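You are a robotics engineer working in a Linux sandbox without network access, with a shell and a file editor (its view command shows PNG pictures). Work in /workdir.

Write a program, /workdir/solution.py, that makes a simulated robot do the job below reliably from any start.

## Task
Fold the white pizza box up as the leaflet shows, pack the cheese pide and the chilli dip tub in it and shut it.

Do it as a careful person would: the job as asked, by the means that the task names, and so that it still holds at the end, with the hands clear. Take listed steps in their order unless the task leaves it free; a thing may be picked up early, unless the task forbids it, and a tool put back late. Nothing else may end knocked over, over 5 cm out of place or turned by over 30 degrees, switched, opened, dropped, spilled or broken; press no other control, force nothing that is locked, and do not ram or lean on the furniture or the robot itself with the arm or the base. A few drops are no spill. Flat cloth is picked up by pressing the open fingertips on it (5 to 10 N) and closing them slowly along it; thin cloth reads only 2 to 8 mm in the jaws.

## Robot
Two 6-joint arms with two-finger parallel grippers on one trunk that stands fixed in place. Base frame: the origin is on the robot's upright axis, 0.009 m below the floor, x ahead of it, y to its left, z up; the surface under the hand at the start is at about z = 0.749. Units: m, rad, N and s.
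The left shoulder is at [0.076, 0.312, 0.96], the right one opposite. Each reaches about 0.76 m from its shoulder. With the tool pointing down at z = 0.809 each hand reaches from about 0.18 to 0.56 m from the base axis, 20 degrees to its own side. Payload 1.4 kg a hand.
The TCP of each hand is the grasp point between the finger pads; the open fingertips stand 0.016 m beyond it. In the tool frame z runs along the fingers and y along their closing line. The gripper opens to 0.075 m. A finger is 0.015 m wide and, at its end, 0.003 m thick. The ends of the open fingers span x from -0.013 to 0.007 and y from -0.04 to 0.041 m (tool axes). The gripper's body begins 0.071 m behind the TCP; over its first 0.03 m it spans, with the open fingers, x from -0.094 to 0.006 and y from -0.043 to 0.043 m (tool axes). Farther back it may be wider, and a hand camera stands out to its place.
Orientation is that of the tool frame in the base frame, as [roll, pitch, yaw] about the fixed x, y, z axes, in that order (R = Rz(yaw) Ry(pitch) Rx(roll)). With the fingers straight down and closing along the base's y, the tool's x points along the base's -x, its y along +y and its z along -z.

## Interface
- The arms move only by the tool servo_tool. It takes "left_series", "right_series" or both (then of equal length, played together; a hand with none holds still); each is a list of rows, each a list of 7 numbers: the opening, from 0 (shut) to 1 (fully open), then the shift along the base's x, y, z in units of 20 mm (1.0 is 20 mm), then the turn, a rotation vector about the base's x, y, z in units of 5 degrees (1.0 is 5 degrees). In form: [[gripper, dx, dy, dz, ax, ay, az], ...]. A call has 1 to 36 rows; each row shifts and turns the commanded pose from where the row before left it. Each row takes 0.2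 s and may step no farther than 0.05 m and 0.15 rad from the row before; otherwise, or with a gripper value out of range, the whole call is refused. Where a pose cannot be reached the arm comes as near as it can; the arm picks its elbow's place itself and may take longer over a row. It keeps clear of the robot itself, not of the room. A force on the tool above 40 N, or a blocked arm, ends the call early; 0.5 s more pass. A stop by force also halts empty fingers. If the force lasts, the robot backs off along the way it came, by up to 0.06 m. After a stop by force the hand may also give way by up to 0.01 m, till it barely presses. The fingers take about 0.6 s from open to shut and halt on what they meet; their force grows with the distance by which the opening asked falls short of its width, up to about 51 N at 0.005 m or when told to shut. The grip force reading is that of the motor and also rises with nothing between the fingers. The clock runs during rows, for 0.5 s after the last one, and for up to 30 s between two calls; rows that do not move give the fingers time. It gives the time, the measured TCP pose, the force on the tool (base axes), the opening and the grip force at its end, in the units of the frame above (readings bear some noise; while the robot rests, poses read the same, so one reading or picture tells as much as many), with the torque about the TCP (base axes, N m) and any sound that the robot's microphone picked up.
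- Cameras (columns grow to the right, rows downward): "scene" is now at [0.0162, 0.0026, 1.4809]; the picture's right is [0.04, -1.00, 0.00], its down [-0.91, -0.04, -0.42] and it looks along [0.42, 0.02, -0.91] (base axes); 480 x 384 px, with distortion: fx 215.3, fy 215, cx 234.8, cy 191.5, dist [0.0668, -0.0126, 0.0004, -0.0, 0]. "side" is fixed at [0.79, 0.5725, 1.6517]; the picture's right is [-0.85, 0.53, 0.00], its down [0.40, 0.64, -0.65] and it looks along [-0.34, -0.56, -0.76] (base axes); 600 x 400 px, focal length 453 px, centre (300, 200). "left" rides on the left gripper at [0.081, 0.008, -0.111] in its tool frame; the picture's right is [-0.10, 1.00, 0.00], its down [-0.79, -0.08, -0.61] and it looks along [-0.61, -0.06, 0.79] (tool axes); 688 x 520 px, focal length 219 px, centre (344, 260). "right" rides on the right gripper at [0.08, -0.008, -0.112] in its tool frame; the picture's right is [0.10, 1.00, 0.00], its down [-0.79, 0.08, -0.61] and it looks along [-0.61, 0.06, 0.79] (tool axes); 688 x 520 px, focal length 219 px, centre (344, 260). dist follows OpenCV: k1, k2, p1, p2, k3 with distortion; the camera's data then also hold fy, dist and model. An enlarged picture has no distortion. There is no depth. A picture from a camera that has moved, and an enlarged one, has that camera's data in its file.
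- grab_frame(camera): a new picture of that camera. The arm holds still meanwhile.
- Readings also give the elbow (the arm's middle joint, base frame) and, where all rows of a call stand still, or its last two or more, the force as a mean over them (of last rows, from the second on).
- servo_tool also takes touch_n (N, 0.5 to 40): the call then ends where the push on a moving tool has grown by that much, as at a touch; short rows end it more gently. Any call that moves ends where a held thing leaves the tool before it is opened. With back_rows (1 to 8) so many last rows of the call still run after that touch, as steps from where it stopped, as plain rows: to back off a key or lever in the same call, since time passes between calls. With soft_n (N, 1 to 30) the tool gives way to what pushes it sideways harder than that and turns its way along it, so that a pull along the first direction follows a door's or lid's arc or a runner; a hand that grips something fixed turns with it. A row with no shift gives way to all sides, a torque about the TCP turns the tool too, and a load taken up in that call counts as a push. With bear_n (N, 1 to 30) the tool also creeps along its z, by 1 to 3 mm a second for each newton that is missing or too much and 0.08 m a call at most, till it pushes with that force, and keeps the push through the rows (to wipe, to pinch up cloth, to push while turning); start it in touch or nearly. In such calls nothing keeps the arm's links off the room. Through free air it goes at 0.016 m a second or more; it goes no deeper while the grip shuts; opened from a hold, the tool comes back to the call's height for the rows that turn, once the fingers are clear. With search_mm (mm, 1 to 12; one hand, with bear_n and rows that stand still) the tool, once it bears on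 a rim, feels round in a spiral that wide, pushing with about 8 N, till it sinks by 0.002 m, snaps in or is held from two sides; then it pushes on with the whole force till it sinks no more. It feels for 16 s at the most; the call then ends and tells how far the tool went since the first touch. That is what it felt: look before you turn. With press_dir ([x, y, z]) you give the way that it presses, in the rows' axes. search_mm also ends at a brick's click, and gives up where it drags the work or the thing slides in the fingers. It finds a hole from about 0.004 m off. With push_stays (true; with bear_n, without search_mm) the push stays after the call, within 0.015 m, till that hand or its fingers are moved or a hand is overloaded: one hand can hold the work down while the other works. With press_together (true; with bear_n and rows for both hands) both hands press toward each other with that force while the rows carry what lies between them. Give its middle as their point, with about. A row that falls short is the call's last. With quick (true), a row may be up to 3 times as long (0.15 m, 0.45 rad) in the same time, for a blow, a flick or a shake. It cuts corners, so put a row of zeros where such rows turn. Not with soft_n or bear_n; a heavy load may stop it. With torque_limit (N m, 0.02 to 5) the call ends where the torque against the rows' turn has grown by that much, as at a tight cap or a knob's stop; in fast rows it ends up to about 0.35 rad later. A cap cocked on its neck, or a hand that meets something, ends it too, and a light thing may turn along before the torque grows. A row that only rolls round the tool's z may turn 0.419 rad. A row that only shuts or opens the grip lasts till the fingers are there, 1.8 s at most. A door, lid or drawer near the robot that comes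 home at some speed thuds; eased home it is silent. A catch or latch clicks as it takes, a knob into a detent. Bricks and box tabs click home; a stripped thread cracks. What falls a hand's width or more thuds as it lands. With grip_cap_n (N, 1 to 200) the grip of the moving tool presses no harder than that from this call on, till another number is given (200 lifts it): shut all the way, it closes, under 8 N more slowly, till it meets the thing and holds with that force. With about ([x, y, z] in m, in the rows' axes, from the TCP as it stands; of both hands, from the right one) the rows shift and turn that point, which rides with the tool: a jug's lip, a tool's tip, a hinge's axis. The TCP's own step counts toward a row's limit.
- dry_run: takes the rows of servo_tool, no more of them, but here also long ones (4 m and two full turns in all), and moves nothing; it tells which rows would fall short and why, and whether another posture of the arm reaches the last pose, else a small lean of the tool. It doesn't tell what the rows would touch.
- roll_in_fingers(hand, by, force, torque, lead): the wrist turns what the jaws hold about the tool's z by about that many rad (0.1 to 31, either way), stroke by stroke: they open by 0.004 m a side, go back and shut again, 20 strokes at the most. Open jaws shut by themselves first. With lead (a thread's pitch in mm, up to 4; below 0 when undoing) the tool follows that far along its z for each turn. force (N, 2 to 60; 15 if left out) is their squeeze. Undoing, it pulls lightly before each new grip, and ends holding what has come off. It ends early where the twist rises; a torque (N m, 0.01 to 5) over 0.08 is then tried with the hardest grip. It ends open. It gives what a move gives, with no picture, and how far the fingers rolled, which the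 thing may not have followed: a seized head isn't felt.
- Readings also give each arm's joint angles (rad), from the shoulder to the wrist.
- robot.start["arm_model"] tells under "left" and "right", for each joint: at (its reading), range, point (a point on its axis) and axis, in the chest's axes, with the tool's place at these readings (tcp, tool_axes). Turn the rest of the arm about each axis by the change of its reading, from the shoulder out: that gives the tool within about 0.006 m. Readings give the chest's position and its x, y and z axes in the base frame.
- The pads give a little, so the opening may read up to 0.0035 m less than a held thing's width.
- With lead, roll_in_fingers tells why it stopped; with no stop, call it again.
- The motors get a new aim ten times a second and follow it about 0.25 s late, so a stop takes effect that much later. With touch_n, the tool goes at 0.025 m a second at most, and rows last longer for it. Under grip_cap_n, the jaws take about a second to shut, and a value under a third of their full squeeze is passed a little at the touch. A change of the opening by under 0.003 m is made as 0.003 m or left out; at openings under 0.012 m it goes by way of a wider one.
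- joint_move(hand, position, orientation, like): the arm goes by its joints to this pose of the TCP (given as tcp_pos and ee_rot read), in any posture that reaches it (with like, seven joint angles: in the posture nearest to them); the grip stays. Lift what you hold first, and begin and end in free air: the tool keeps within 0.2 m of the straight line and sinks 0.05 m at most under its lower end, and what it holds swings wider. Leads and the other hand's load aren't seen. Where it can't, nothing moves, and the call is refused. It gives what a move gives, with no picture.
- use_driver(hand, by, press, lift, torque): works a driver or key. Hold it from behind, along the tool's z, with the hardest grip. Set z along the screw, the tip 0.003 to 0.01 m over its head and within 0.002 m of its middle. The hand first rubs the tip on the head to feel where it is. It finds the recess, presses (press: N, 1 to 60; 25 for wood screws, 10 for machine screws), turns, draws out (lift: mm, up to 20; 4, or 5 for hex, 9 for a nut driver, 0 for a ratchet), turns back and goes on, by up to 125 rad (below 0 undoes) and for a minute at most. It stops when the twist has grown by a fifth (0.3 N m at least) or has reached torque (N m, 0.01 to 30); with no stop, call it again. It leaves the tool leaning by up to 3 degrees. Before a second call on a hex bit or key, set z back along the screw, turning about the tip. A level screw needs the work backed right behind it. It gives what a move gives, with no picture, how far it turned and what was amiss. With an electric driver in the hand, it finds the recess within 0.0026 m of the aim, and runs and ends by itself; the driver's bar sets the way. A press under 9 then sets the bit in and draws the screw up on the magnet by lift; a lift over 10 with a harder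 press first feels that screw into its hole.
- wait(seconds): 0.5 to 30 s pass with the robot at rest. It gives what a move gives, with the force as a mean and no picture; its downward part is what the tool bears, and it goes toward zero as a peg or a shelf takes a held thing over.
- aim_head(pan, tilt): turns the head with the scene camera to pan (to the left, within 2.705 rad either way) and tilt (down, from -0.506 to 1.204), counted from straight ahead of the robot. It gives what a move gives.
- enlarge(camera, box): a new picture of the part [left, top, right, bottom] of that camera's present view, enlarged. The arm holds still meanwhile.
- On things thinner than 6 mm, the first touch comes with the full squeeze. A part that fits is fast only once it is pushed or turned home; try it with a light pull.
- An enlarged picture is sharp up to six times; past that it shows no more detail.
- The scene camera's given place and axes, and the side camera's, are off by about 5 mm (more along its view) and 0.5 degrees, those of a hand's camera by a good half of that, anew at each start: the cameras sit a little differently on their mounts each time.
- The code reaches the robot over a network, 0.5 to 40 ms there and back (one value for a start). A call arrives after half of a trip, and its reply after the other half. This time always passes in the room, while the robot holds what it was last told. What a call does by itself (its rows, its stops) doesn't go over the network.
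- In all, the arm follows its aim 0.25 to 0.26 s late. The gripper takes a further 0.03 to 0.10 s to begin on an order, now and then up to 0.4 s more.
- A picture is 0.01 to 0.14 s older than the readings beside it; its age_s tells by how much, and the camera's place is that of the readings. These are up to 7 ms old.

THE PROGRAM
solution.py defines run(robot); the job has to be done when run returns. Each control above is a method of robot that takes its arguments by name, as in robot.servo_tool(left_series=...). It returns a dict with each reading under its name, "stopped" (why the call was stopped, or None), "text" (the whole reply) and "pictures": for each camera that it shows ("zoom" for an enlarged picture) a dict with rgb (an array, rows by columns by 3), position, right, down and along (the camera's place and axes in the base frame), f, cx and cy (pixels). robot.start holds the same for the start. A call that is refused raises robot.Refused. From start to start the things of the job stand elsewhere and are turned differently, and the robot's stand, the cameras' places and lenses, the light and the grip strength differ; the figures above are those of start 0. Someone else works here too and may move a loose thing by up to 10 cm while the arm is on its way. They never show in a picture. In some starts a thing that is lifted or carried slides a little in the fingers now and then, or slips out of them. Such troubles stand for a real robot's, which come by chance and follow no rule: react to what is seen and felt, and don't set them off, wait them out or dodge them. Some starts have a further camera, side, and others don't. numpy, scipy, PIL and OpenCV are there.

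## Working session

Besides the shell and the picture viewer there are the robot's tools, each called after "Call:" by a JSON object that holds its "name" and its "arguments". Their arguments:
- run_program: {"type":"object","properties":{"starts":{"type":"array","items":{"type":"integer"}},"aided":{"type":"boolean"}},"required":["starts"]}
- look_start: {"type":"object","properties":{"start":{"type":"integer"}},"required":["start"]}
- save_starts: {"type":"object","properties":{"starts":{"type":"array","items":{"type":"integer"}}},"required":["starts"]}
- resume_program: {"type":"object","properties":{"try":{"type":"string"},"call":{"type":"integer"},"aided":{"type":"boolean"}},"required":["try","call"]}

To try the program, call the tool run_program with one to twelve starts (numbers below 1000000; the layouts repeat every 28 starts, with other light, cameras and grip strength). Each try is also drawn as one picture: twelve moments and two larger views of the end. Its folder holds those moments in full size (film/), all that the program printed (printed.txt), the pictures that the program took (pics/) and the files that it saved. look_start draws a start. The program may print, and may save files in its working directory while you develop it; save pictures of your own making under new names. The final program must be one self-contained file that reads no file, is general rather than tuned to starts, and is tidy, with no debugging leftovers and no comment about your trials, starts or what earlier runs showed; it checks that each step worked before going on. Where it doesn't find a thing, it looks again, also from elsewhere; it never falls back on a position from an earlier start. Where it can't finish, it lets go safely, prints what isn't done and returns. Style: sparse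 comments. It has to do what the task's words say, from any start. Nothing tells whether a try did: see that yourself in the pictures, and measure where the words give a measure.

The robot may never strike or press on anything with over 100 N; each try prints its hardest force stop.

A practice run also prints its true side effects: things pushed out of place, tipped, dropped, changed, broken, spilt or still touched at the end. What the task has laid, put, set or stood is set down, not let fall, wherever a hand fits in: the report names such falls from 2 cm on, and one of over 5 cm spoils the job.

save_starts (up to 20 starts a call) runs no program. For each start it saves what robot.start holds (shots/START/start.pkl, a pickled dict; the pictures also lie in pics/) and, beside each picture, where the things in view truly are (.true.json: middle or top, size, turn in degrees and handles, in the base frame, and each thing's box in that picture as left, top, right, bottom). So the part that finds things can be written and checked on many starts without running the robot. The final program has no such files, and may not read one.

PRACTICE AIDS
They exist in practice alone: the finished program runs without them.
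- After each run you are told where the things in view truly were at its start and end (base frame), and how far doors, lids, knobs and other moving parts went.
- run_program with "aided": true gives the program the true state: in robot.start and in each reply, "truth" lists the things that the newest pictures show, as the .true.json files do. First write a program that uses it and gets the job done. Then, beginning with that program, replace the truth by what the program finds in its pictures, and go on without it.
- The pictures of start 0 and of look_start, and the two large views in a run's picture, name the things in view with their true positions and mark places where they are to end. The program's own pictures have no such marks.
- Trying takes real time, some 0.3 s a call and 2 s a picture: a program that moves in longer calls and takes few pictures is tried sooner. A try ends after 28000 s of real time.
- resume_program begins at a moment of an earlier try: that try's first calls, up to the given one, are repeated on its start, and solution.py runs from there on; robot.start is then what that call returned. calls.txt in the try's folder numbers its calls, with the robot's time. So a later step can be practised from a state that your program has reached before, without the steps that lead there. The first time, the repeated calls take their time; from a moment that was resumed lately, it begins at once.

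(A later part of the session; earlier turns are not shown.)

```bash
cd /workdir; ls; wc -l src/*; cat tools/build tools/final; cat dev/dev.py
```

```text
__pycache__
dev
exp
old
pics
runs
shots
solution.py
src
start0
tools
   88 src/10_math.py
  124 src/20_arm.py
  150 src/30_box.py
  301 src/40_vision.py
  284 src/50_motion.py
  168 src/60_bench.py
  707 src/70_job.py
  110 src/80_run.py
   11 src/90_main.py
 1943 total
#!/bin/sh
cd /workdir; cat > dev/script.py; cat src/[1-8]*.py dev/dev.py dev/script.py > solution.py; python3 -m py_compile solution.py
#!/bin/bash
cd /workdir; cat src/*.py | grep -v '#dev$' | cat -s | python3 -c "
import sys,re
s=sys.stdin.read()
s=re.sub(r'\n+(?=(def|class) )','\n\n\n',s)
s=re.sub(r'(\n    [^\n]*)\n+(?=[A-Za-z])',r'\1\n\n\n',s)
open('solution.py','w').write(s.rstrip()+'\n');compile(s,'s','exec')"
import pickle,os,time,traceback,json,glob
np.set_printoptions(precision=3,suppress=True,linewidth=200)
LOG=open('log.txt','w');FINE=open('fine.txt','w')
def log(*a): print(*a,file=LOG,flush=True);print(*a,file=FINE,flush=True)
TRUE={'front wall':'front','wall top':'rim','inner wall':'inner','back wall':'back','right lid wing':'right wing','left lid wing':'left wing','lid flap':'flap'}
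def short(n): return ''.join(w[0] for w in n.split()).upper().replace('E','') if ' ' in n else n
class Spy:
    def __init__(s,robot): s.robot=robot;s.start=robot.start;s.Refused=robot.Refused;s.n=0;s.T={};s.note(s.start)
    def note(s,r):
        s.fresh=set()
        if 'time_s' in r: s.r=r
        if 'zoom' in r.get('pictures',{}): s.zoom=r['pictures']['zoom']
        for t in r.get('truth') or []:
            n=t['name'].replace('white pizza box ','');s.T[TRUE.get(n,n)]=t;s.fresh.add(TRUE.get(n,n))
    def __getattr__(s,n):
        def f(**k):
            s.n+=1;r=getattr(s.robot,n)(**k);s.note(r)
            extra=[l for l in r['text'].split('\n') if l and not l.startswith(('left_','right_','chest','head','time_s','left joints allow','right joints allow','stops so'))]
            if extra and n=='servo_tool': log('   !!',s.n,' | '.join(extra)[:260])
            return r
        return f
def state(job):
    T=job.robot.T;b=T.get('white pizza box')
    if not b: return ''
    was=job.__dict__.setdefault('shown',{});a=''
    for n in NAMES:
        if n in T and abs(T[n]['now']-was.get(n,0))>1.9: was[n]=T[n]['now'];a+=f" {short(n)}={T[n]['now']:.0f}"
    p=np.r_[np.array(b['centre'])*1000,b['yaw'],b['tilt']]
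    if abs(p-was.setdefault('box',p)).max()>1.9: a+=f" box+{(p-was['box']).round().astype(int)}";was['box']=p
    return a
def trace(job,paths,i=None):
    out=[]
    for p in paths:
        h=p.hand;r=p.rows[-1 if i is None else min(i,len(p.rows)-1)];M=p.origin[:3,:3]*[p.side,1,1]
        at=(apply(h.pose(),[MM*r.edge,-p.side*p.finger*h.gap/2,FINGERTIP])-p.origin[:3,3])@M/MM
        I=lambda v:' '.join(str(int(x)) for x in np.round(v))
        out.append(f"{h.name[0]}.{r.part} ({I(at)}) e({I(at-r.point)}) F({I(h.force()@M)})"+(f" g{h.gap*1000:.0f}" if abs(h.gap/MM-r.gap)>1 else ''))
    if i is None: log('    ',*out,state(job))
    else:
        keep=dict(job.__dict__.get('shown',{}));print('       ',i,*out,state(job),file=FINE);job.shown=keep
def compare(job,fit,view):
    T=job.robot.T;b=fit.box;t=T.get('white pizza box')
    log('   look',job.robot.n,f"{fit.count}/{len(b.outline(view.eye)[0])}",(b.centre[:2]*1000).round(),round(deg(b.yaw)),((b.centre-t['centre'])[:2]*1000).round() if t else '',*[f"{short(n)}={b[n]:.0f}"+(f"/{T[n]['now']:.0f}"+'?'*(n not in job.robot.fresh) if n in T else '') for n in NAMES if b[n]>10 or T.get(n,{}).get('now',0)>5])
def found(job,thing):
    t=job.robot.T.get({'tub':'chilli dip tub','pide':'cheese pide'}[thing.name]);P=job.places[thing]
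    log('   found',thing.name,(P[:2,3]*1000).round(),round(deg(bearing(P[:3,0]))),*(((P[:2,3]-t['centre'][:2])*1000).round(),t['yaw'],t['tilt']) if t else '')
def keep_look(job,box,ranges):
    pickle.dump((job.robot.zoom,job.correction,job.gains,box.pose,box.angles,ranges,{k:v for k,v in job.robot.T.items()},job.robot.fresh),open(f'look{job.robot.n}.pkl','wb'))
def pack(job):
    d={k:v for k,v in job.__dict__.items() if k not in('robot','hands','left','right')}
    d['places']={k.name:v for k,v in job.places.items()}
    for k,v in d.items():
        if isinstance(v,(Box,View,Plan)): d[k]=('obj',type(v).__name__,v.__dict__)
    return d,[h.__dict__ for h in job.hands],job.robot.n,job.robot.r['time_s']
def unpack(robot,f):
    d,H,n,_=pickle.load(open(f,'rb'));job=Packer.__new__(Packer);job.robot=robot;robot.n=n;job.clicks=0
    def make(c,dd): o=object.__new__(globals()[c]);o.__dict__.update(dd);return o
    for k,v in d.items(): setattr(job,k,make(*v[1:]) if isinstance(v,tuple) and len(v)==3 and isinstance(v[0],str) else v)
    job.places={dict(tub=TUB,pide=PIDE)[k]:v for k,v in d['places'].items()} if 'places' in d else {TUB:level(d['tub']-.032*EZ,0.)}
    job.left,job.right=job.hands=[make('Hand',h) for h in H];return job
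def checkpoint(job,tag):
    pickle.dump(pack(job),open(f'cp{job.robot.n}_{job.robot.r["time_s"]:.0f}.pkl','wb'));log('== CP',job.robot.n,tag,'t',round(job.robot.r['time_s']),'real',round(time.time()-T0))
T0=time.time()
def oops():
    import sys;e=sys.exc_info()[1];log('ERROR',repr(e),[(f.name,f.lineno) for f in traceback.extract_tb(e.__traceback__)[2:]])
def run(robot):
    robot=Spy(robot);t=robot.start['time_s']
    if t>1:
        f=glob.glob(f'/workdir/runs/{FROM}_*.pkl')[0];log('resume',f);job=unpack(robot,f)
    else: job=Packer(robot)
    try: script(job,t>1)
    except Exception: oops()
def snap(job,*hands):
    for h in hands: job.robot.grab_frame(camera=getattr(h,'name',h))
TRIED=[]
def numbered(paths):
    TRIED.clear()
    for i,p in enumerate(paths): p.number=i;TRIED.append(p);yield p
def why(room,touching,n=6):
    for p in TRIED[::max(1,len(TRIED)//n)|1]:
        rows=p.rows[::-2];q,push,g,m=p.pick(rows).solve();c,r,h=p.hand.balls(q,g);b=np.maximum(c-p.hand.shoulder-mm(90,0,-75),0);big=9*(h<=touching)
        D=dict(things=room.tree.query(c)[0]-r-.002+big,table=c[...,2]-room.table-r-.002+big,plate=np.hypot(b[...,0],b[...,2])-r-.016)
        if room.arms: D['arm']=np.min([t.query(c)[0]-r-s-.024 for t,s in room.arms],0)
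        w=lambda d:np.unravel_index(d.argmin(),d.shape)
        log('  why',p.number,p.hand.name,*(['reach',round(m.min(),2),rows[m.argmin()].part,q[m.argmin()].round(2)] if m.min()<.1 else []),*[f"{k} {d.min()*1000:.0f} {rows[w(d)[0]].part} h{h[w(d)[1]]*1000:.0f}" for k,d in D.items() if d.min()<.004])
def from_step(job,first,last=None):
    """run work() from the step with this name (nth=..) on"""
    orig=job.achieve;st={'on':False}
    def ach(task,*a,**k):
        st["on"]|=task.endswith(first)
        if st['on'] and last and last in task: raise Failed('stop here')
        if st['on']: orig(task,*a,**k)
    Packer.achieve_=Packer.achieve;orig=job.achieve_;Packer.achieve=lambda s,*a,**k:ach(*a,**k);job.work()
def by_rows(job,*parts):
    old=Packer.play
    def play(s,*paths,**k):
        if paths[0].rows[0].part in parts:
            for i in range(max(len(p.rows) for p in paths)): old(s,*[p.pick([p.rows[min(i,len(p.rows)-1)]]) for p in paths],**k)
        else: old(s,*paths,**k)
    Packer.play=play
DROP={}
def stage_drops():
    old=Packer.play
    def play(s,*paths,**k):
        p=paths[0]
        if DROP.get('part')==p.rows[0].part:
            n=max(1,int(DROP['f']*len(p.rows)));DROP.clear();old(s,p.pick(p.rows[:n]).to(gap=70).to().to().to());old(s,p.pick(p.rows[n-1:n]*5));log('DROPPED');return
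        old(s,*paths,**k)
    Packer.play=play
def tell(job,name='chilli dip tub'):
    job.park(job.room());job.scene();t=job.robot.T[name];log('TRUE',t['centre'],t['yaw'],t['tilt'],state(job))
```

```bash
cd /workdir; cat src/80_run* src/90_main*
```

```text
class Packer(Job):
    """Takes the steps in their order, checks each one, and tries it again if need be."""

    def recover(self):
        """Take the push off, let go, and draw both hands back."""
        orders = {}
        for hand in self.hands:
            T = hand.chain(hand.q)[0]
            steps = np.outer([0, 0, 0, 0, 0.02, 0.04, 0.06], unit(EZ - T[:3, 2])) * (norm(hand.aim - hand.home) > 0.1)
            aims = np.clip(hand.solve(frame(T[:3, :3], T[:3, 3] + steps))[0], *(hand.limits + [0.03, -0.03]).T)
            orders[hand] = (aims, np.full(len(aims), min(hand.gap + 0.02, MM * OPEN)))
        for move in (lambda: self.send(orders), lambda: self.park(self.room(), self.left), lambda: self.park(self.room())):
            with suppress(Failed, self.robot.Refused):
                move()

    def achieve(self, task, action, check=None, tries=3):
        self.task = task
        for attempt in range(tries):
            try:
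                action(attempt)
                done = True
            except (Failed, ValueError, self.robot.Refused) as trouble:
                oops()  #dev
                print("Trouble (%s): %s" % (task, trouble))
                done = False
                self.recover()
            if check and check(attempt) or not check and done:
                checkpoint(self, task)  #dev
                return
            if self.box and not check:
                self.look()
            log("AGAIN", task)  #dev
        raise Failed("it did not work in %d tries" % tries)

    def fold(self, name, action, least, **ranges):
        def within_reach(attempt):
            if attempt in (1, 2) and self.box["rim"]:
                self.shift_box()
            elif attempt in (1, 2):
                self.place_blank(2.2)
            action(attempt)

        self.achieve("fold the " + name, within_reach, lambda attempt: self.look(**ranges)[name] > least - attempt ** 2, 4)

    def rolled(self, attempt):
        if self.front_stands():
            return self.clicks or attempt == 2
        self.look(front=(0, 75))

    def lid_view(self):
        self.park(self.room())
        return self.close_up(np.vstack([self.box.folded({"back": a, "lid": a - 20}).cloud() for a in (30, 60)]), 20)

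    def look_at_lid(self):
        self.box = find_lid(self.lid_view(), self.box)
        compare(self, Fit(self.box, 0, 0, 0), self.wide)  #dev

    def stays_shut(self):
        view = self.lid_view()
        shut, match = find_shut(view, self.box)
        log("   shut?", match)  #dev
        if match < 0.8 or self.spot(PIDE, view, self.box.centre) is not None:
            return self.look_at_lid()
        self.box = shut
        return lies_flat(view, shut)

    def shut_again(self, attempt):
        """Shut the lid, once splayed wings are folded again; a further try also sees to the flap, sides and place."""
        if self.box["back"] + self.box["lid"] > 150:
            return self.press_down(self.right, (30, -40, 46), 12)
        for hand in self.hands:
            wing = sided(hand.side, "wing")
            if self.look(**{wing: (30, 110)})[wing] < (85.5 if attempt else 83.5):
                self.shift_box(1.6)
                self.fold_wing(hand, 155)
                self.look_at_lid()
        if attempt and self.box["flap"] < 60:
            self.shift_box()
            self.fold_flap(130)
            self.look_at_lid()
        if attempt:
            self.spread_sides()
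            self.shift_box(1.6)
        self.shut()

    def work(self):
        self.achieve("find the flat box", lambda _: self.first_look())
        self.achieve("find the box with the hands", lambda _: self.calibrate())
        self.achieve("lay the box ready", lambda _: self.place_blank())
        for hand in (self.right, self.left):
            side, front, back = (sided(hand.side, name) for name in ("side", "front ear", "back ear"))
            self.fold(side, lambda n: self.fold_side(hand, 145 + 3 * n), 80, **{side: (0, 120), front: (-48, 6), back: (-48, 6)})
        for hand, (end, least) in product((self.right, self.left), (("front", 80), ("back", 85))):
            side, ear = sided(hand.side, "side"), sided(hand.side, end + " ear")
            self.fold(ear, lambda n: self.fold_ear(hand, end, 154 + 5 * n), least, **{side: (60, 110), ear: (-48, 140)})
        self.fold("front", lambda _: self.raise_wall("front", 92), 26, front=(0, 90), back=(-2, 14))
        self.achieve("roll the front wall over the ears", lambda _: self.roll_front(), self.rolled)
        self.fold("back", lambda n: self.raise_wall("back", 60 + 5 * n), 15, back=(0, 90))
        self.achieve("move the box within reach", lambda _: self.shift_box())
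        self.fold("back", lambda _: self.lift_back(), 36, back=(5, 70))
        for hand in (self.right, self.left):
            wing = sided(hand.side, "wing")
            self.fold(wing, lambda n: self.fold_wing(hand, 152 + 3 * n), 85.5, back=(10, 70), **{wing: (-10, 110)})
        self.fold("flap", lambda _: self.fold_flap(130), 62, back=(10, 70), flap=(-10, 110))
        self.achieve("move the box within reach", lambda _: self.shift_box(1.6))
        for thing in (PIDE, TUB):
            self.achieve("pack the " + thing.name, lambda _: self.pack(thing), tries=5)
        self.achieve("shut the box", self.shut_again, lambda _: self.stays_shut(), 5)


def run(robot):
    job = Packer(robot)
    try:
        job.work()
    except (Failed, ValueError, robot.Refused) as trouble:
        job.recover()
        print("Not done, from this step on: %s (%s)." % (job.task, trouble))
    else:
        print("The box is folded, packed and shut.")
```

```bash
cd /workdir; cat src/70_job*
```

```text
LEANS = sorted(product((0, 12, 24, 36), (0, 12, 24, 36)), key=lambda lean: np.hypot(*lean))
LID_REST = 17


def pressing(hand, origin, point, rotation, force, hover=70):
    x, y = point
    path = Path(hand, origin).to((x, y, hover), rotation, 0)
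    return path.to((x, y, 12), part="press").to((x, y, -2), speed=25).to().to((x, y, 3), force=(0, 0, -force))


def let_go(path, hover=70):
    x, y, _ = path.rows[-1].point
    return path.to(force=(0, 0, 0), part="leave").to((x, y, hover))


def on_panel(angles, name, point):
    """Where a point of the flat blank (mm) gets to when the panels are folded so."""
    return apply(Box(np.eye(4), angles).frame_of(name), mm(*point)) / MM


def arc(start, end, step=8):
    return np.linspace(start, end, 1 + int(np.ceil(abs(end - start) / step)))


def rest_after(angle):
    """The angle that a crease springs back to."""
    return 0.6 * angle - 3


def in_plane(slant):
    """A hand that lies in the flat blank's plane, camera toward the base: from the lid's end (0) or its right (90)."""
    return turn(-EZ * rad(slant)) @ np.array([[1, 0, 0], [0, 0, -1], [0, 1, 0.0]])


def roll_under(path, y, flattest):
    """Lift the side's edge by friction, and walk the finger's pad under it from one corner to the other."""
    path.to((173, y, 65), attitude(0, 7, 0, 8), OPEN, edge=-7)
    path.to((172, y, 12), part="down").to((171, y, -7), speed=40)
    path.to((168, y, -3), part="under", speed=20).to((164, y, -1), force=(-3.5, 0, -1.5), speed=5)
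    path.to((164, y, 16), force=(-3.5, 0, 0), speed=30)
    for out, back, yaw in ((7, 30, 8), (15, 30, -8), (35, 25, -8), (flattest - 5, 15, -8)):
        path.to(rotation=attitude(0, out, back, yaw), speed=30)
    path.to((154, y, 7), attitude(0, flattest), force=(-1, 0, 0), speed=30)


def roll_point(x, front, bend):
    """Where the finger bears on the inner wall when that is bent so far from the front wall."""
    rim = min(0.85 * bend, 90)
    edge = on_panel({"front": front, "rim": rim, "inner": bend - rim}, "inner", (x, -165, 0))
    overlap = np.interp(bend, (55, 90, 110, 125, 155), (12, 3, 3, 8, 3))
    return edge + turn(-EX * rad(max(front + bend, 110))) @ (0, overlap, -1) - 1.5 * EY


def tip_up(path, now, x, out, back):
    """Stand the front wall up by the end of the inner wall. Tells the bend at which the rolling goes on."""
    path.to(roll_point(x, now, 0) + (0, -10, 35), attitude(90, out, back), 0, edge=4)
    path.to(roll_point(x, now, 0) + (0, 0.2 * back - 8, -4), part="down")
    for front in arc(now, 90, 7):
        path.to(roll_point(x, front, max(front - 70, 0) / 2), attitude(90, out, np.interp(front, (45, 80), (back, 0))),
                force=2 * turn(EX * rad(85 - front))[:, 1], part="tip")
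    return 20


def tip_up_again(path, now, x, out, back):
    """The same for a roll that has sprung back: the open fingers straddle it, and the outer one pushes."""
    R = attitude(90, out, 16 + back / 3)
    span = R[:, 1] * np.sign(R[1, 1])
    points = [on_panel({"front": front}, "front", (x, -116, 0)) - 12 * EZ for front in arc(now, 90, 7)]
    start = points[0] + OPEN * span - 9 * EY
    path.to(start + 50 * EZ, R, OPEN, edge=4).to(start, part="down")
    for point in points:
        path.to(point + OPEN * span, force=(0, 2, 0), part="tip", speed=40)
    for gap in (60, 40, 40):
        path.to(point + gap * span + 3 * EZ, gap=gap, speed=20)
    return 120


def clearance(way, points):
    """How far points are from the flat blank on its way through these poses, and from the hands' work at the last."""
    swept = apply(way[:, None], GRID[covers(GRID)]).reshape(-1, 3)
    beside = apply(way[-1], mm((190, -10, 0), (160, -120, 0), (170, 150, 0)))
    from_blank, from_hands = (cKDTree(taken[:, :2]).query(points[..., :2])[0] for taken in (swept, beside))
    return np.minimum(from_blank, from_hands - 0.025)


class Job(Bench):
    def crowding(self, poses, room):
        rim = apply(poses[..., None, :, :], EDGE_POINT[EDGE_CUT][::5])
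        return (np.maximum(room - self.plan.at(self.space, rim).min(-1), 0) / 0.01) ** 2

    def work_place(self):
        """A pose for the blank, lid away from the robot, that both hands reach and that is clear of other things."""
        x, y, yaw = np.array(list(product(np.arange(0.33, 0.48, 0.01), np.arange(-0.2, 0.1, 0.01), range(-16, 17, 4)))).T
        poses = level(np.c_[x, y, 0 * x + self.table], rad(yaw - 90))
        front = apply(poses[:, None], mm((-135, -120, 0), (135, -120, 0)))
        beside = apply(poses[:, None], mm((-185, -10, 0), (185, -10, 0)))
        cost = ((x - 0.38) / 0.04) ** 2 + (y / 0.05) ** 2 + (yaw / 10) ** 2 + self.crowding(poses, 0.022)
        cost += (np.maximum(0.38 - x - 0.22 * abs(rad(yaw)), 0) / 0.008) ** 2
        cost += (np.maximum(self.plan.at(self.overhang, front).max(-1) + 0.005, 0) / 0.01) ** 2
        cost += (np.maximum(0.05 - self.plan.at(self.space, beside).min(-1), 0) / 0.01) ** 2
        return poses[cost.argmin()]

    def slide_way(self, goal):
        """Poses that take the blank to the goal, clear of other things and on the table."""
        start, end = (apply(pose, BLANK_MIDDLE) for pose in (self.box.pose, goal))
        detours = np.array(list(product(np.arange(-0.12, 0.121, 0.015), np.arange(-0.21, 0.121, 0.015), [0])))
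        bends = (norm(detours[:, None] - detours, axis=-1) / 0.03) ** 2
        straight = norm(detours, axis=1).argmin()
        short = wrap(bearing(goal[:3, 0]) - self.box.yaw)
        ways = []
        for angle in [short] + [short - np.sign(short) * 2 * np.pi] * int(abs(short) > rad(140)):
            t = np.linspace(0, 1, max(6, int(abs(angle) / rad(10)) + 2))
            poses = level((start + np.outer(t, end - start))[:, None] + detours, 0.0)
            poses = poses @ level(np.zeros(3), self.box.yaw + t * angle)[:, None] @ level(-BLANK_MIDDLE, 0.0)
            costs = self.crowding(poses, 0.035)
            costs += (np.maximum(self.plan.at(self.overhang, apply(poses, BLANK_MIDDLE)) + 0.21, 0) / 0.02) ** 2
            total, steps = np.where(np.arange(len(detours)) == straight, 0, np.inf), []
            for cost in costs[1:]:
                steps.append((total + bends).argmin(1))
                total = (total + bends).min(1) + cost + 1
            nodes = [straight]
            for step in steps[::-1]:
                nodes.insert(0, step[nodes[0]])
            ways.append((total[straight], poses[np.arange(len(t)), nodes]))
        return min(ways, key=lambda way: way[0])[1]

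    def drag_paths(self, hand, way):
        spots = (143, -45), (143, 0), (143, 45), (95, -140), (95, 170), (95, 220), (70, 262), (0, 262), (0, -140)
        if self.box["right side"] > 10:
            spots = (60, -15), (60, 20), (95, 170)
        spots = mm(*[(s * x, y, 0) for s in (1, -1) for x, y in spots])
        tracks = apply(way[:, None], spots)
        middles = apply(way, BLANK_MIDDLE)[:, None]
        merit = (hand.side * (middles - tracks)[..., 1]).min(0)
        merit -= np.maximum(norm((tracks - hand.shoulder)[..., :2], axis=-1).max(0) - 0.45, 0)
        merit -= self.plan.at(self.overhang, tracks).max(0) > -0.03
        origin = level(self.table * EZ, rad(-90))
        for i in np.argsort(-merit)[:3]:
            track = apply(inverse(origin), tracks[:, i]) / MM * [hand.side, 1, 0]
            for (out, back), spin in product(LEANS, (45, 90, 0)):
                path = pressing(hand, origin, track[0, :2], attitude(spin, out, back), 7, hover=45)
                for before, point in zip(track, track[1:]):
                    pull = unit(point - before) * min(2.8, norm(track[-1] - track[0]) / 4)
                    path.to(point + 3 * EZ, force=pull - 7 * EZ, part="drag", speed=60)
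                yield let_go(path, 45)

    def place_blank(self, leeway=1):
        self.survey()
        goal = self.work_place()
        for _ in range(12):
            way = self.slide_way(goal)
            if clearance(way, self.places[TUB][:3, 3]) < 0.055:
                self.set_tub_aside(way)
            miss = difference(goal, self.box.pose)
            log("  goal", goal[:2, 3], deg(bearing(goal[:3, 0])), "miss", (miss[:2] * 1000).round(), deg(miss[5]).round())  #dev
            if norm(miss[:3]) < 0.011 * leeway and abs(miss[5]) < rad(5) * leeway:
                return
            stroke = 0.045 if self.box["right side"] > 10 else 0.08
            way = way[:3] if norm(miss[:3]) > stroke and abs(miss[5]) < rad(40) else way[:8]
            right = self.room().best(self.drag_paths(self.right, way))
            left = self.room(right).best(self.drag_paths(self.left, way))
            self.travel(self.room(), left, right)
            if self.sight(self.right):
                for part in ("press", "drag", "leave"):
                    self.play(left[part], right[part])
                self.box = Box(way[-1], self.box.angles)
            self.look()
            self.survey()
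        raise Failed("the blank does not slide into place")

    def carry_paths(self, hand, thing, goals, rise):
        """Take a thing across its width, bring it in from the side, and set it down at one of the goals."""
        pose = self.places[thing]
        if thing is PIDE:
            slants = (0, 6, -6) if rise > 20 else (0, 8, -8, 14, -14, 20, -20)
            turns, depth, leans = (0, 180), 3, product(slants, (0, 14, -14, 26, -26, 36, 45))
        elif upright(pose):
            turns, depth, leans = range(0, 360, 30), 11, product([0], (0, 12, 24, 36, -14, -26, -36, -45))
        else:
            turns, depth, leans = (0, 180), 13, product([0], (-36, 42, -30, 48, -78, 78, -60, 60, -96, 96, -110, 110))
        starts = [pose @ level(np.zeros(3), rad(angle)) for angle in turns]
        starts.sort(key=lambda start: start[:3, 0] @ (pose[:3, 3] - hand.shoulder))
        for (back, out), goal, start in product(leans, goals, starts[:7]):
            def at(place, height, drawn=0):
                R = place[:3, :3] @ attitude(90, out, back)
                return place[:3, 3] / MM + (depth + height) * EZ + drawn * R[:, 2] / R[2, 2], R

            if max((place[:3, :3] @ attitude(90, out, back))[2, 2] for place in (start, goal)) > -0.6:
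                continue
            swing = wrap(bearing(start[:3, 1]) - bearing(goal[:3, 1]))
            beside = nudged(goal, np.r_[0, np.clip(start[1, 3] - goal[1, 3], -0.24, 0.24), 0, 0, 0, swing / 2])
            path = Path(hand, np.eye(4), side=1).to(*at(start, 0, 62), OPEN)
            path.to(*at(start, abs(back) / 2), part="down", speed=50).to(*at(start, 0), 25, part="grip")
            path.to(*at(start, 12), part="lift", speed=30).to(*at(start, 12, rise - 12), part="carry", speed=60)
            path.to(*at(beside, rise), speed=100).to(*at(goal, rise), speed=100)
            path.to(*at(goal, 10), part="lower", speed=60).to(*at(goal, -3), speed=20)
            yield path.to(gap=2 * thing.size[1] / MM + 13, part="leave").to().to().to(*at(goal, 12, 12)).to(*at(goal, 60, 12))

    def take(self, path, force):
        """Grip gently; fingers that halt before they squeeze open and shut again."""
        for attempt in range(3):
            self.play(path.pick(path["down"].rows[-1:] * 5) if attempt else path["down"])
            self.play(path["grip"], grip_cap_n=force)
            self.call("wait", seconds=1.5)
            log("   take", round(path.hand.gap * 1000, 1), path.hand.squeeze)  #dev
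            if path.hand.squeeze > 3.8 or path.hand.gap < 0.035:
                break

    def carry(self, thing, goals, rise):
        for _ in range(4):
            hands = sorted(self.hands, key=lambda hand: norm(hand.shoulder - self.places[thing][:3, 3]))
            path = self.room(without=[thing.name]).best(
                (path for hand in hands for path in self.carry_paths(hand, thing, goals, rise)), touching=0.034, enough=0.003)
            hand, expected = path.hand, self.places[thing]
            self.travel(self.room(), path)
            seen = self.spot(thing, self.hand_view(hand), expected[:3, 3])
            if seen is None or upright(seen) != upright(expected):
                raise Failed("the %s is not where it was seen" % thing.name)
            spin = wrap(2 * difference(seen, expected)[5]) / 2
            self.places[thing] = frame(turn(EZ * spin) @ expected[:3, :3], seen[:3, 3])
            found(self, thing)  #dev
            if norm((seen - expected)[:3, 3]) < 0.012 and abs(spin) < 0.12:
                break
        picking = Path(hand, self.places[thing] @ inverse(expected), side=1, rows=path.rows)
        self.take(picking, thing.grip)
        try:
            for move in (picking["lift"], path["carry"], path["lower"]):
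                self.play(move)
                if hand.gap < 0.035:
                    raise Failed("the %s is not in the fingers" % thing.name)
            if rise > 20 and hand.tip()[2] > MM * path["lower"].rows[-1].point[2] + 0.016:
                raise Failed("the %s does not go down" % thing.name)
        except (Failed, self.robot.Refused):
            if hand.gap > 0.035:
                rows = path["lift"].rows + path["carry"].rows + path["lower"].rows
                here = np.argmin([norm(MM * row.point - hand.tip()) for row in rows])
                self.play(picking.pick(rows[here::-1] + path["grip"].rows).to(gap=OPEN).to().to())
            raise
        self.play(path["leave"])
        self.places[thing] = min(goals, key=lambda goal: norm(goal[:3, 3] - hand.tip()))

    def set_tub_aside(self, way):
        """Stand the tub on free table, clear of the blank's way; a fallen one may first be laid there."""
        pose = self.places[TUB]
        spots = np.array(list(product(np.arange(0.27, 0.52, 0.015), np.arange(-0.56, -0.15, 0.015), [self.table])))
        cost = norm(spots - pose[:3, 3], axis=1) + 10 * np.maximum(0.1 - clearance(way, spots), 0)
        cost += 20 * np.maximum(self.plan.at(self.overhang, spots) + 0.06, 0)
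        cost += 5 * np.maximum(0.035 - self.plan.at(self.space, spots), 0)
        spot = spots[cost.argmin()]
        goals = [level(spot, rad(yaw)) for yaw in (180, 150, 210)]
        if upright(pose):
            self.carry(TUB, goals, 16)
        else:
            self.carry(TUB, goals + [level(spot, rad(250)), lying(spot, rad(240)), lying(spot, np.pi, -1)], 70)
        self.locate(TUB)

    def draw_pide_in(self):
        """Turn a pide that lies far off and crosswise toward the hand, without lifting it clear."""
        for _ in range(2):
            pose = self.places[PIDE]
            way = min((pose[:3, 3] - hand.shoulder for hand in self.hands), key=norm) * [1, 1, 0]
            across = wrap(2 * (bearing(pose[:3, 0]) - bearing(way))) / 2
            if norm(way) < 0.65 - 0.09 * abs(across):
                return
            self.carry(PIDE, [level(pose[:3, 3] - 0.02 * unit(way), bearing(way) + across / 3 + a) for a in (0, np.pi)], 12)
            self.locate(PIDE)

    def ready_tub(self):
        """Move a tub that has fallen over, or stands right by the robot, till the hand can take it from above."""
< truncated lines 270-453 >
        return room.best((path(*place) for place in ((8, 0), (14, 10), (20, 20))), touching=0.05)

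    def roll_paths(self, hand):
        """Roll the inner wall over the ears, and squeeze it upright."""
        for x, out, back in product((20, 45, 67), (28, 36, 18), (0, -15, -28)):
            path = Path(hand, self.box.pose, finger=1)
            first = (tip_up_again if self.box["rim"] else tip_up)(path, self.box["front"], x, out, back)
            for bend in arc(first, 140, 9):
                spot = roll_point(x, np.interp(bend, (60, 90), (91, 89.5)), bend)
                gap = min(bend - 20, spot[1] + np.interp(bend, (100, 118), (86, 75)))
                lean = np.interp(bend, (60, 95), (0, 9))
                path.to(spot, attitude(90, out, lean), gap, 7 * turn(EX * rad(2 - bend))[:, 1], part="fold")
            path.to((x, -46, 20), attitude(90, out), 28, (0, -3, -3), part="squeeze", speed=40)
            path.to((x, -46, 10), force=(0, -1, -8), speed=20).to((x, -46, 12), force=(0, 0, -1))
            path.to((x, -62, 15), gap=13, speed=15).to((x, -64, 15), gap=0).to().to()
            path.to((x, -64, 10), force=(0, 0, -8), part="seat")
            path.to(force=(0, 0, 0), part="ease").to(gap=16).to().to(gap=28).to()
            yield path.to((x, -65, 70), part="leave")

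    def roll_front(self):
        work = self.room(without=["front"]).best(p for pair in zip(*map(self.roll_paths, self.hands)) for p in pair)
        helper = self.other(work.hand)
        hold = self.bracing(helper, self.room(work))
        push = self.pushing(helper, [(x, -65, 49) for x in (55, 70, 85)], 26, self.room(work["seat"], without=["base"]))
        self.approach(work, hold)
        self.play(work["down"], hold["press"], grip_cap_n=40)
        self.play(work["tip"])
        self.follow(work["fold"], 16)
        self.box = self.box.folded({"front": 90, "rim": 90, "inner": 90, "left side": 89, "right side": 89})
        self.play(work["squeeze"], grip_cap_n=50)
        self.clamp(work.hand, 0.0105)
        self.play(work["seat"], grip_cap_n=8)
        self.hand_over(hold, push, work["seat"])
        self.ease_off(work, push)
        for hand, force in ((work.hand, 27), (helper, 30)):
            if self.clicks < 2 and self.front_stands():
                self.press_down(hand, (40, -65, 49), force)

    def front_stands(self):
        standing = self.look(front=(20, 93))["front"] > 75
        self.box = self.box.folded({"front": 90} if standing else {n: min(self.box[n], 58) for n in ("rim", "inner")})
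        return standing

    def pushing(self, hand, points, force, room):
        """Press on one of these points of the box with shut fingers."""
        def path(back, point, out, spin):
            way = Path(hand, self.box.pose).to(np.add(point, (0, 0, 40)), attitude(spin, out, back), 0)
            way.to(np.add(point, (0, 0, 5)), part="press").to(point, speed=15).to(force=(0, 0, -force)).to()
            return way.to(force=(0, 0, 0), part="leave").to(np.add(point, (0, 0, 40)))

        return room.best(path(*way) for way in product((0, -10, -20), points, (0, 12, 24, 34), (0, 20, -20, 45)))

    def press_down(self, hand, point, force):
        work = self.pushing(hand, [point], force, self.room(without=["base"]))
        self.approach(work)
        self.play(work["press"])
        self.play(work["leave"])

    def shift_paths(self, hand, goal):
        move = inverse(self.box.pose) @ goal
        for x, out in product((0, 40), (15, 30)):
            point = apply(move, mm(hand.side * x, -68, 28)) / MM * [hand.side, 1, 1]
            path = Path(hand, self.box.pose).to((x, -68, 70), attitude(90, out), 36).to((x, -68, 28), part="down")
            path.to(gap=0, part="grip").to().to()
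            path.to(point, attitude(90, out, 0, hand.side * deg(bearing(move[:3, 0]))), part="slide", speed=50).to()
            yield path.to(gap=30, part="leave").to().to(point + 45 * EZ)

    def shift_box(self, leeway=1):
        """Slide the box by its front wall to where both hands reach the lid."""
        self.survey()
        x, y, yaw = np.array(list(product(np.arange(0.32, 0.42, 0.005), np.arange(-0.16, 0.08, 0.01), range(-12, 13, 3)))).T
        poses = level(np.c_[x, y, 0 * x + self.table], rad(yaw - 90))
        front = apply(poses[:, None], mm((-123, -73, 0), (123, -73, 0)))
        outline = apply(poses[:, None] @ inverse(self.box.pose), self.box.cloud()[::7])
        cost = ((x - 0.372) / 0.015) ** 2 + (y / 0.04) ** 2 + (yaw / 6) ** 2
        cost += (np.maximum(self.plan.at(self.overhang, front).max(-1) + 0.008, 0) / 0.003) ** 2
        cost += (np.maximum(0.035 - self.plan.at(self.space, outline).min(-1), 0) / 0.005) ** 2
        goal = poses[cost.argmin()]
        log("  shift to", goal[:2, 3], deg(bearing(goal[:3, 0])))  #dev
        if (abs(difference(goal, self.box.pose)[[0, 1, 5]]) < leeway * np.array([0.009, 0.02, 0.07])).all():
            return
        work = self.room(without=["base"]).best(p for pair in zip(*(self.shift_paths(h, goal) for h in self.hands)) for p in pair)
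        self.approach(work)
        self.play(work["down"])
        self.play(work["grip"], grip_cap_n=20)
        self.play(work["slide"])
        self.play(work["leave"])
        self.box = Box(goal, self.box.angles)
        self.look()

    def anchoring(self, hand, room):
        """Hold the box by its front wall, out of the lid's way."""
        def path(x, out):
            way = Path(hand, self.box.pose).to((x, -68, 70), attitude(90, out), 30).to((x, -68, 22), part="press", speed=60)
            way.to(gap=0, part="grip", speed=30).to().to(force=(0, 0, -10))
            return way.to(force=(0, 0, 0), part="leave").to(gap=28).to().to().to((x, -68, 62))

        return room.best((path(x, out) for x, out in ((80, 28), (80, 36), (78, 44), (85, 18))), touching=0.04, part="grip")

    def lift_paths(self, hand):
        """The fingers get under a wing's edge and lift the lid and the back wall by it."""
        now = self.box["back"]
        for y, lean, yaw in product((215, 200, 185), (40, 46, 33), (0, -15, -30)):
            def under(back):
                edge = on_panel({"back": back}, "right wing", (153.7, y, 0))
                return edge - 17 * np.array([np.sin(rad(lean)), -0.5, np.cos(rad(lean))])

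            path = Path(hand, self.box.pose).to(under(now - 3) + (35, 0, 50), attitude(-90, lean, 0, yaw), 0, edge=6)
            path.to(under(now - 3) + (28, 0, 0), part="down").to(under(now - 3), speed=40)
            for back in arc(now, 97):
                path.to(under(back), force=2 * turn(EX * rad(back))[:, 2] - EX, part="fold", speed=70)
            for back in arc(90, 36):
                path.to(under(back), force=(back - 36) / 50 * turn(EX * rad(back))[:, 2], part="ease")
            yield path.to(under(36) + (35, 0, 0), part="leave").to(under(36) + (45, 0, 40))

    def lift_back(self):
        work = self.room(without=["back"]).best(path for pair in zip(*map(self.lift_paths, self.hands)) for path in pair)
        room = self.room(work, extra=[self.box.folded({"back": 91, "lid": 10}).cloud()])
        hold = self.holding(self.other(work.hand), [(x, y) for y in (0, -20) for x in (30, 60)], 18, room)
        self.approach(hold, work)
        self.play(work["down"], hold["press"])
        self.play(work["fold"])
        self.call("wait", seconds=8)
        self.ease_off(work, hold)
        self.box = self.box.folded({"back": 45})

    def steering(self, hand, name, point, slant, skew, stages):
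        """Pinch a wing or the flap and take it through stages: part, angles (back, lid, panel, hand's slant), push."""
        box = self.box.seen_from(hand.side)

        def at(back, lid, angle, slant, spin=0, rise=0):
            T, S = (box.folded({"back": back, "lid": lid, name: a}).frame_of(name) for a in (angle, angle + spin))
            R = S[:3, :3] @ in_plane(slant)
            return apply(T, mm(*point, 1.5)) / MM - rise * R[:, 2], R

        state, spin = np.array([box["back"], box["lid"], box[name], slant]), max(skew - box[name], 0)
        path = Path(hand, self.box.pose).to(*at(*state, spin, 45), 48).to(*at(*state, spin), part="down")
        state[2] += spin
        path.to(*at(*state), 0, part="grip", speed=30).to().to().to().to().to().to()
        for part, goal, push in stages:
            for state in np.linspace(state, goal, 2 + int(abs(goal - state).max() / 8))[1:]:
                path.to(*at(*state), force=-push * turn(EX * rad(state[0] + 0.6 * state[1]))[:, 1], part=part)
        return path.to(gap=36, speed=30).to().to(*at(*state, 0, 50), part="leave")

    def wing_paths(self, hand, angle):
        now = self.box[sided(hand.side, "wing")]
        slants = (80, 68) if self.box["lid"] < 8 else (55, 68, 80)
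        for goal, slant, skew, extra in product((angle, angle - 6), slants, (32, 42), (0, 2, 4, 6)):
            first, back, lid = max(now, skew), 62 + extra, 26 + extra / 2
            yield self.steering(hand, "right wing", (141, 210), slant, skew, [
                ("lift", (80, 15, first, 38), 0), ("fold", (85, 25, first, 38), 5), ("fold", (62, 45, first, 38), 6),
                ("fold", (back, lid, first + 30, 38), 0), ("fold", (back, lid, goal, 38), 0),
                ("ease", (47 + 1.5 * extra, LID_REST, rest_after(goal) + 8, 38), 0)])

    def flap_paths(self, angle):
        now = max(self.box["flap"], 0)
        for (back, lid, goal), skew, slant, hand in product(((20, 12, angle), (14, 12, angle), (14, 12, angle - 8)),
                                                            (36, 46), (25, 35), self.hands):
            yield self.steering(hand, "flap", (25, 268), slant, skew + 0.6 * now, [
                ("lift", (42, LID_REST, 60 + 0.4 * now, slant), 0), ("fold", (38, LID_REST, 95, slant), -3),
                ("fold", (back, lid, goal, slant), -6), ("ease", (32, LID_REST, rest_after(goal) + 8, slant), 0)])

    def turn_in(self, name, paths, angle):
        """Fold a wing or the flap with one of these paths while the other hand holds the box."""
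        work = self.room(without=["back"]).best(paths, touching=0.03)
        hold = self.anchoring(self.other(work.hand), self.room(work))
        self.approach(hold, work)
        self.play(work["down"], hold["press"])
        self.play(hold["grip"], grip_cap_n=40)
        self.play(work["grip"], grip_cap_n=45 if name == "flap" else 9)
        self.play(work["lift"])
        self.clamp(work.hand, 0.004)
        self.play(work["fold"])
        self.call("wait", seconds=12)
        self.ease_off(work, hold)
        self.box = self.box.folded({"lid": LID_REST, name: rest_after(angle)})

    def fold_wing(self, hand, angle):
        self.turn_in(sided(hand.side, "wing"), self.wing_paths(hand, angle), angle)

    def fold_flap(self, angle):
        self.turn_in("flap", self.flap_paths(angle), angle)

    def closing_paths(self, hand):
        """The fingers get behind the lid from the side and ride on it as it comes down."""
        now = min(self.box["back"] + self.box["lid"], 118)
        for spin, tilt in product((0, 30), (0, 7, 14, 22, 30)):
            def ride(slope, part, push=2.5, off=0):
                back = np.interp(slope, (now - 20, now, 122), (self.box["back"] - 15, self.box["back"], 90))
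                spot = np.interp(slope, (95, 130), (85, 45)) + off, np.interp(slope, (50, 95, 130), (185, 205, 226)), 0
                normal = turn(EX * rad(slope))[:, 2]
                point = on_panel({"back": back, "lid": slope - back}, "lid", spot) - normal * np.interp(slope, (80, 130), (20, 3))
                leans = np.interp(slope, (90, 140), (55, 40)), np.interp(slope, (70, 110, 150), (tilt, tilt - 20, 0))
                path.to(point, attitude(spin, *leans), 0, force=push * normal, part=part, speed=60)

            path = Path(hand, self.box.pose)
            ride(now - 8, "start", 0, 70)
            ride(now - 8, "down", 0)
            for part, slopes in (("swing", arc(now, 147)), ("tuck", [153]), ("lower", arc(157, 163, 1)), ("enter", [166, 168]),
                                 ("shut", [170, 173]), ("press", [176, 180])):
                for slope in slopes:
                    ride(slope, part, np.interp(slope, (now, 120), (0, 2.6)))
            ride(183, "press", 9)
            yield path.to(force=(0, 0, 0), part="leave").to(path.rows[-1].point + (20, 0, 60))

    def tuck_paths(self, hand):
        """Pinch the front wall's top, and rock the hand so that its inner finger guides the flap in behind that wall."""
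        for back, out, x in product((32, 28, 24), (15, 24, 6), (25, 50)):
            path = Path(hand, self.box.pose).to((x, -70, 75), attitude(90, out, back), 32, edge=6)
            path.to((x, -67, 37), part="down", speed=40).to(gap=0, part="grip", speed=30).to().to()
            path.to((x, -68, 39), attitude(90, out, 0), part="tuck", speed=25).to()
            for lean, tilt in ((out + 22, 3), (out, 7), (out + 22, 10), (out, 14)):
                path.to(rotation=attitude(90, lean, tilt), part="lower", speed=40)
            path.to(rotation=attitude(90, out + 22, 20), part="enter", speed=40)
            path.to(rotation=attitude(90, out, 26), part="shut", speed=40)
            yield path.to(gap=22, part="leave").to().to().to((x, -78, 60), speed=30).to((x + 40, -95, 75))

    def spread_paths(self, hand):
        for y, out, back in product((-20, -35), (0, 10, 20), (0, 12, 24)):
            path = Path(hand, self.box.pose).to((105, y, 75), attitude(0, out, back), 0).to((105, y, 37), part="spread")
            path.to((117, y, 37), speed=20).to(force=(8, 0, 0)).to().to().to()
            yield path.to(force=(0, 0, 0), part="leave").to((107, y, 39), speed=30).to((107, y, 75))

    def spread_sides(self):
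        """Push both sides outward, so that the wings pass between them."""
        right = self.room().best(self.spread_paths(self.right))
        left = self.room(right).best(self.spread_paths(self.left))
        self.approach(left, right)
        for part in ("spread", "leave"):
            self.play(left[part], right[part])
        self.look()

    def shut(self):
        work = self.room(without=["back"]).best(self.closing_paths(self.right))
        tuck = self.room(work, without=["base"]).best(self.tuck_paths(self.left))
        self.approach(tuck, work)
        self.play(tuck["down"], work["down"])
        self.play(tuck["grip"], grip_cap_n=8)
        try:
            self.play(work["swing"], leeway=0.019)
        except Failed:
            self.play(work.undoing("swing", "down", "start"))
            self.play(tuck.undoing("grip").to().to())
            self.play(tuck.undoing("down", "start"))
            raise
        for part in ("tuck", "lower", "enter", "shut"):
            self.play(tuck[part], work[part])
        self.play(tuck["leave"])
        self.play(work["press"])
        self.call("wait", seconds=8)
        self.play(work["leave"])
```

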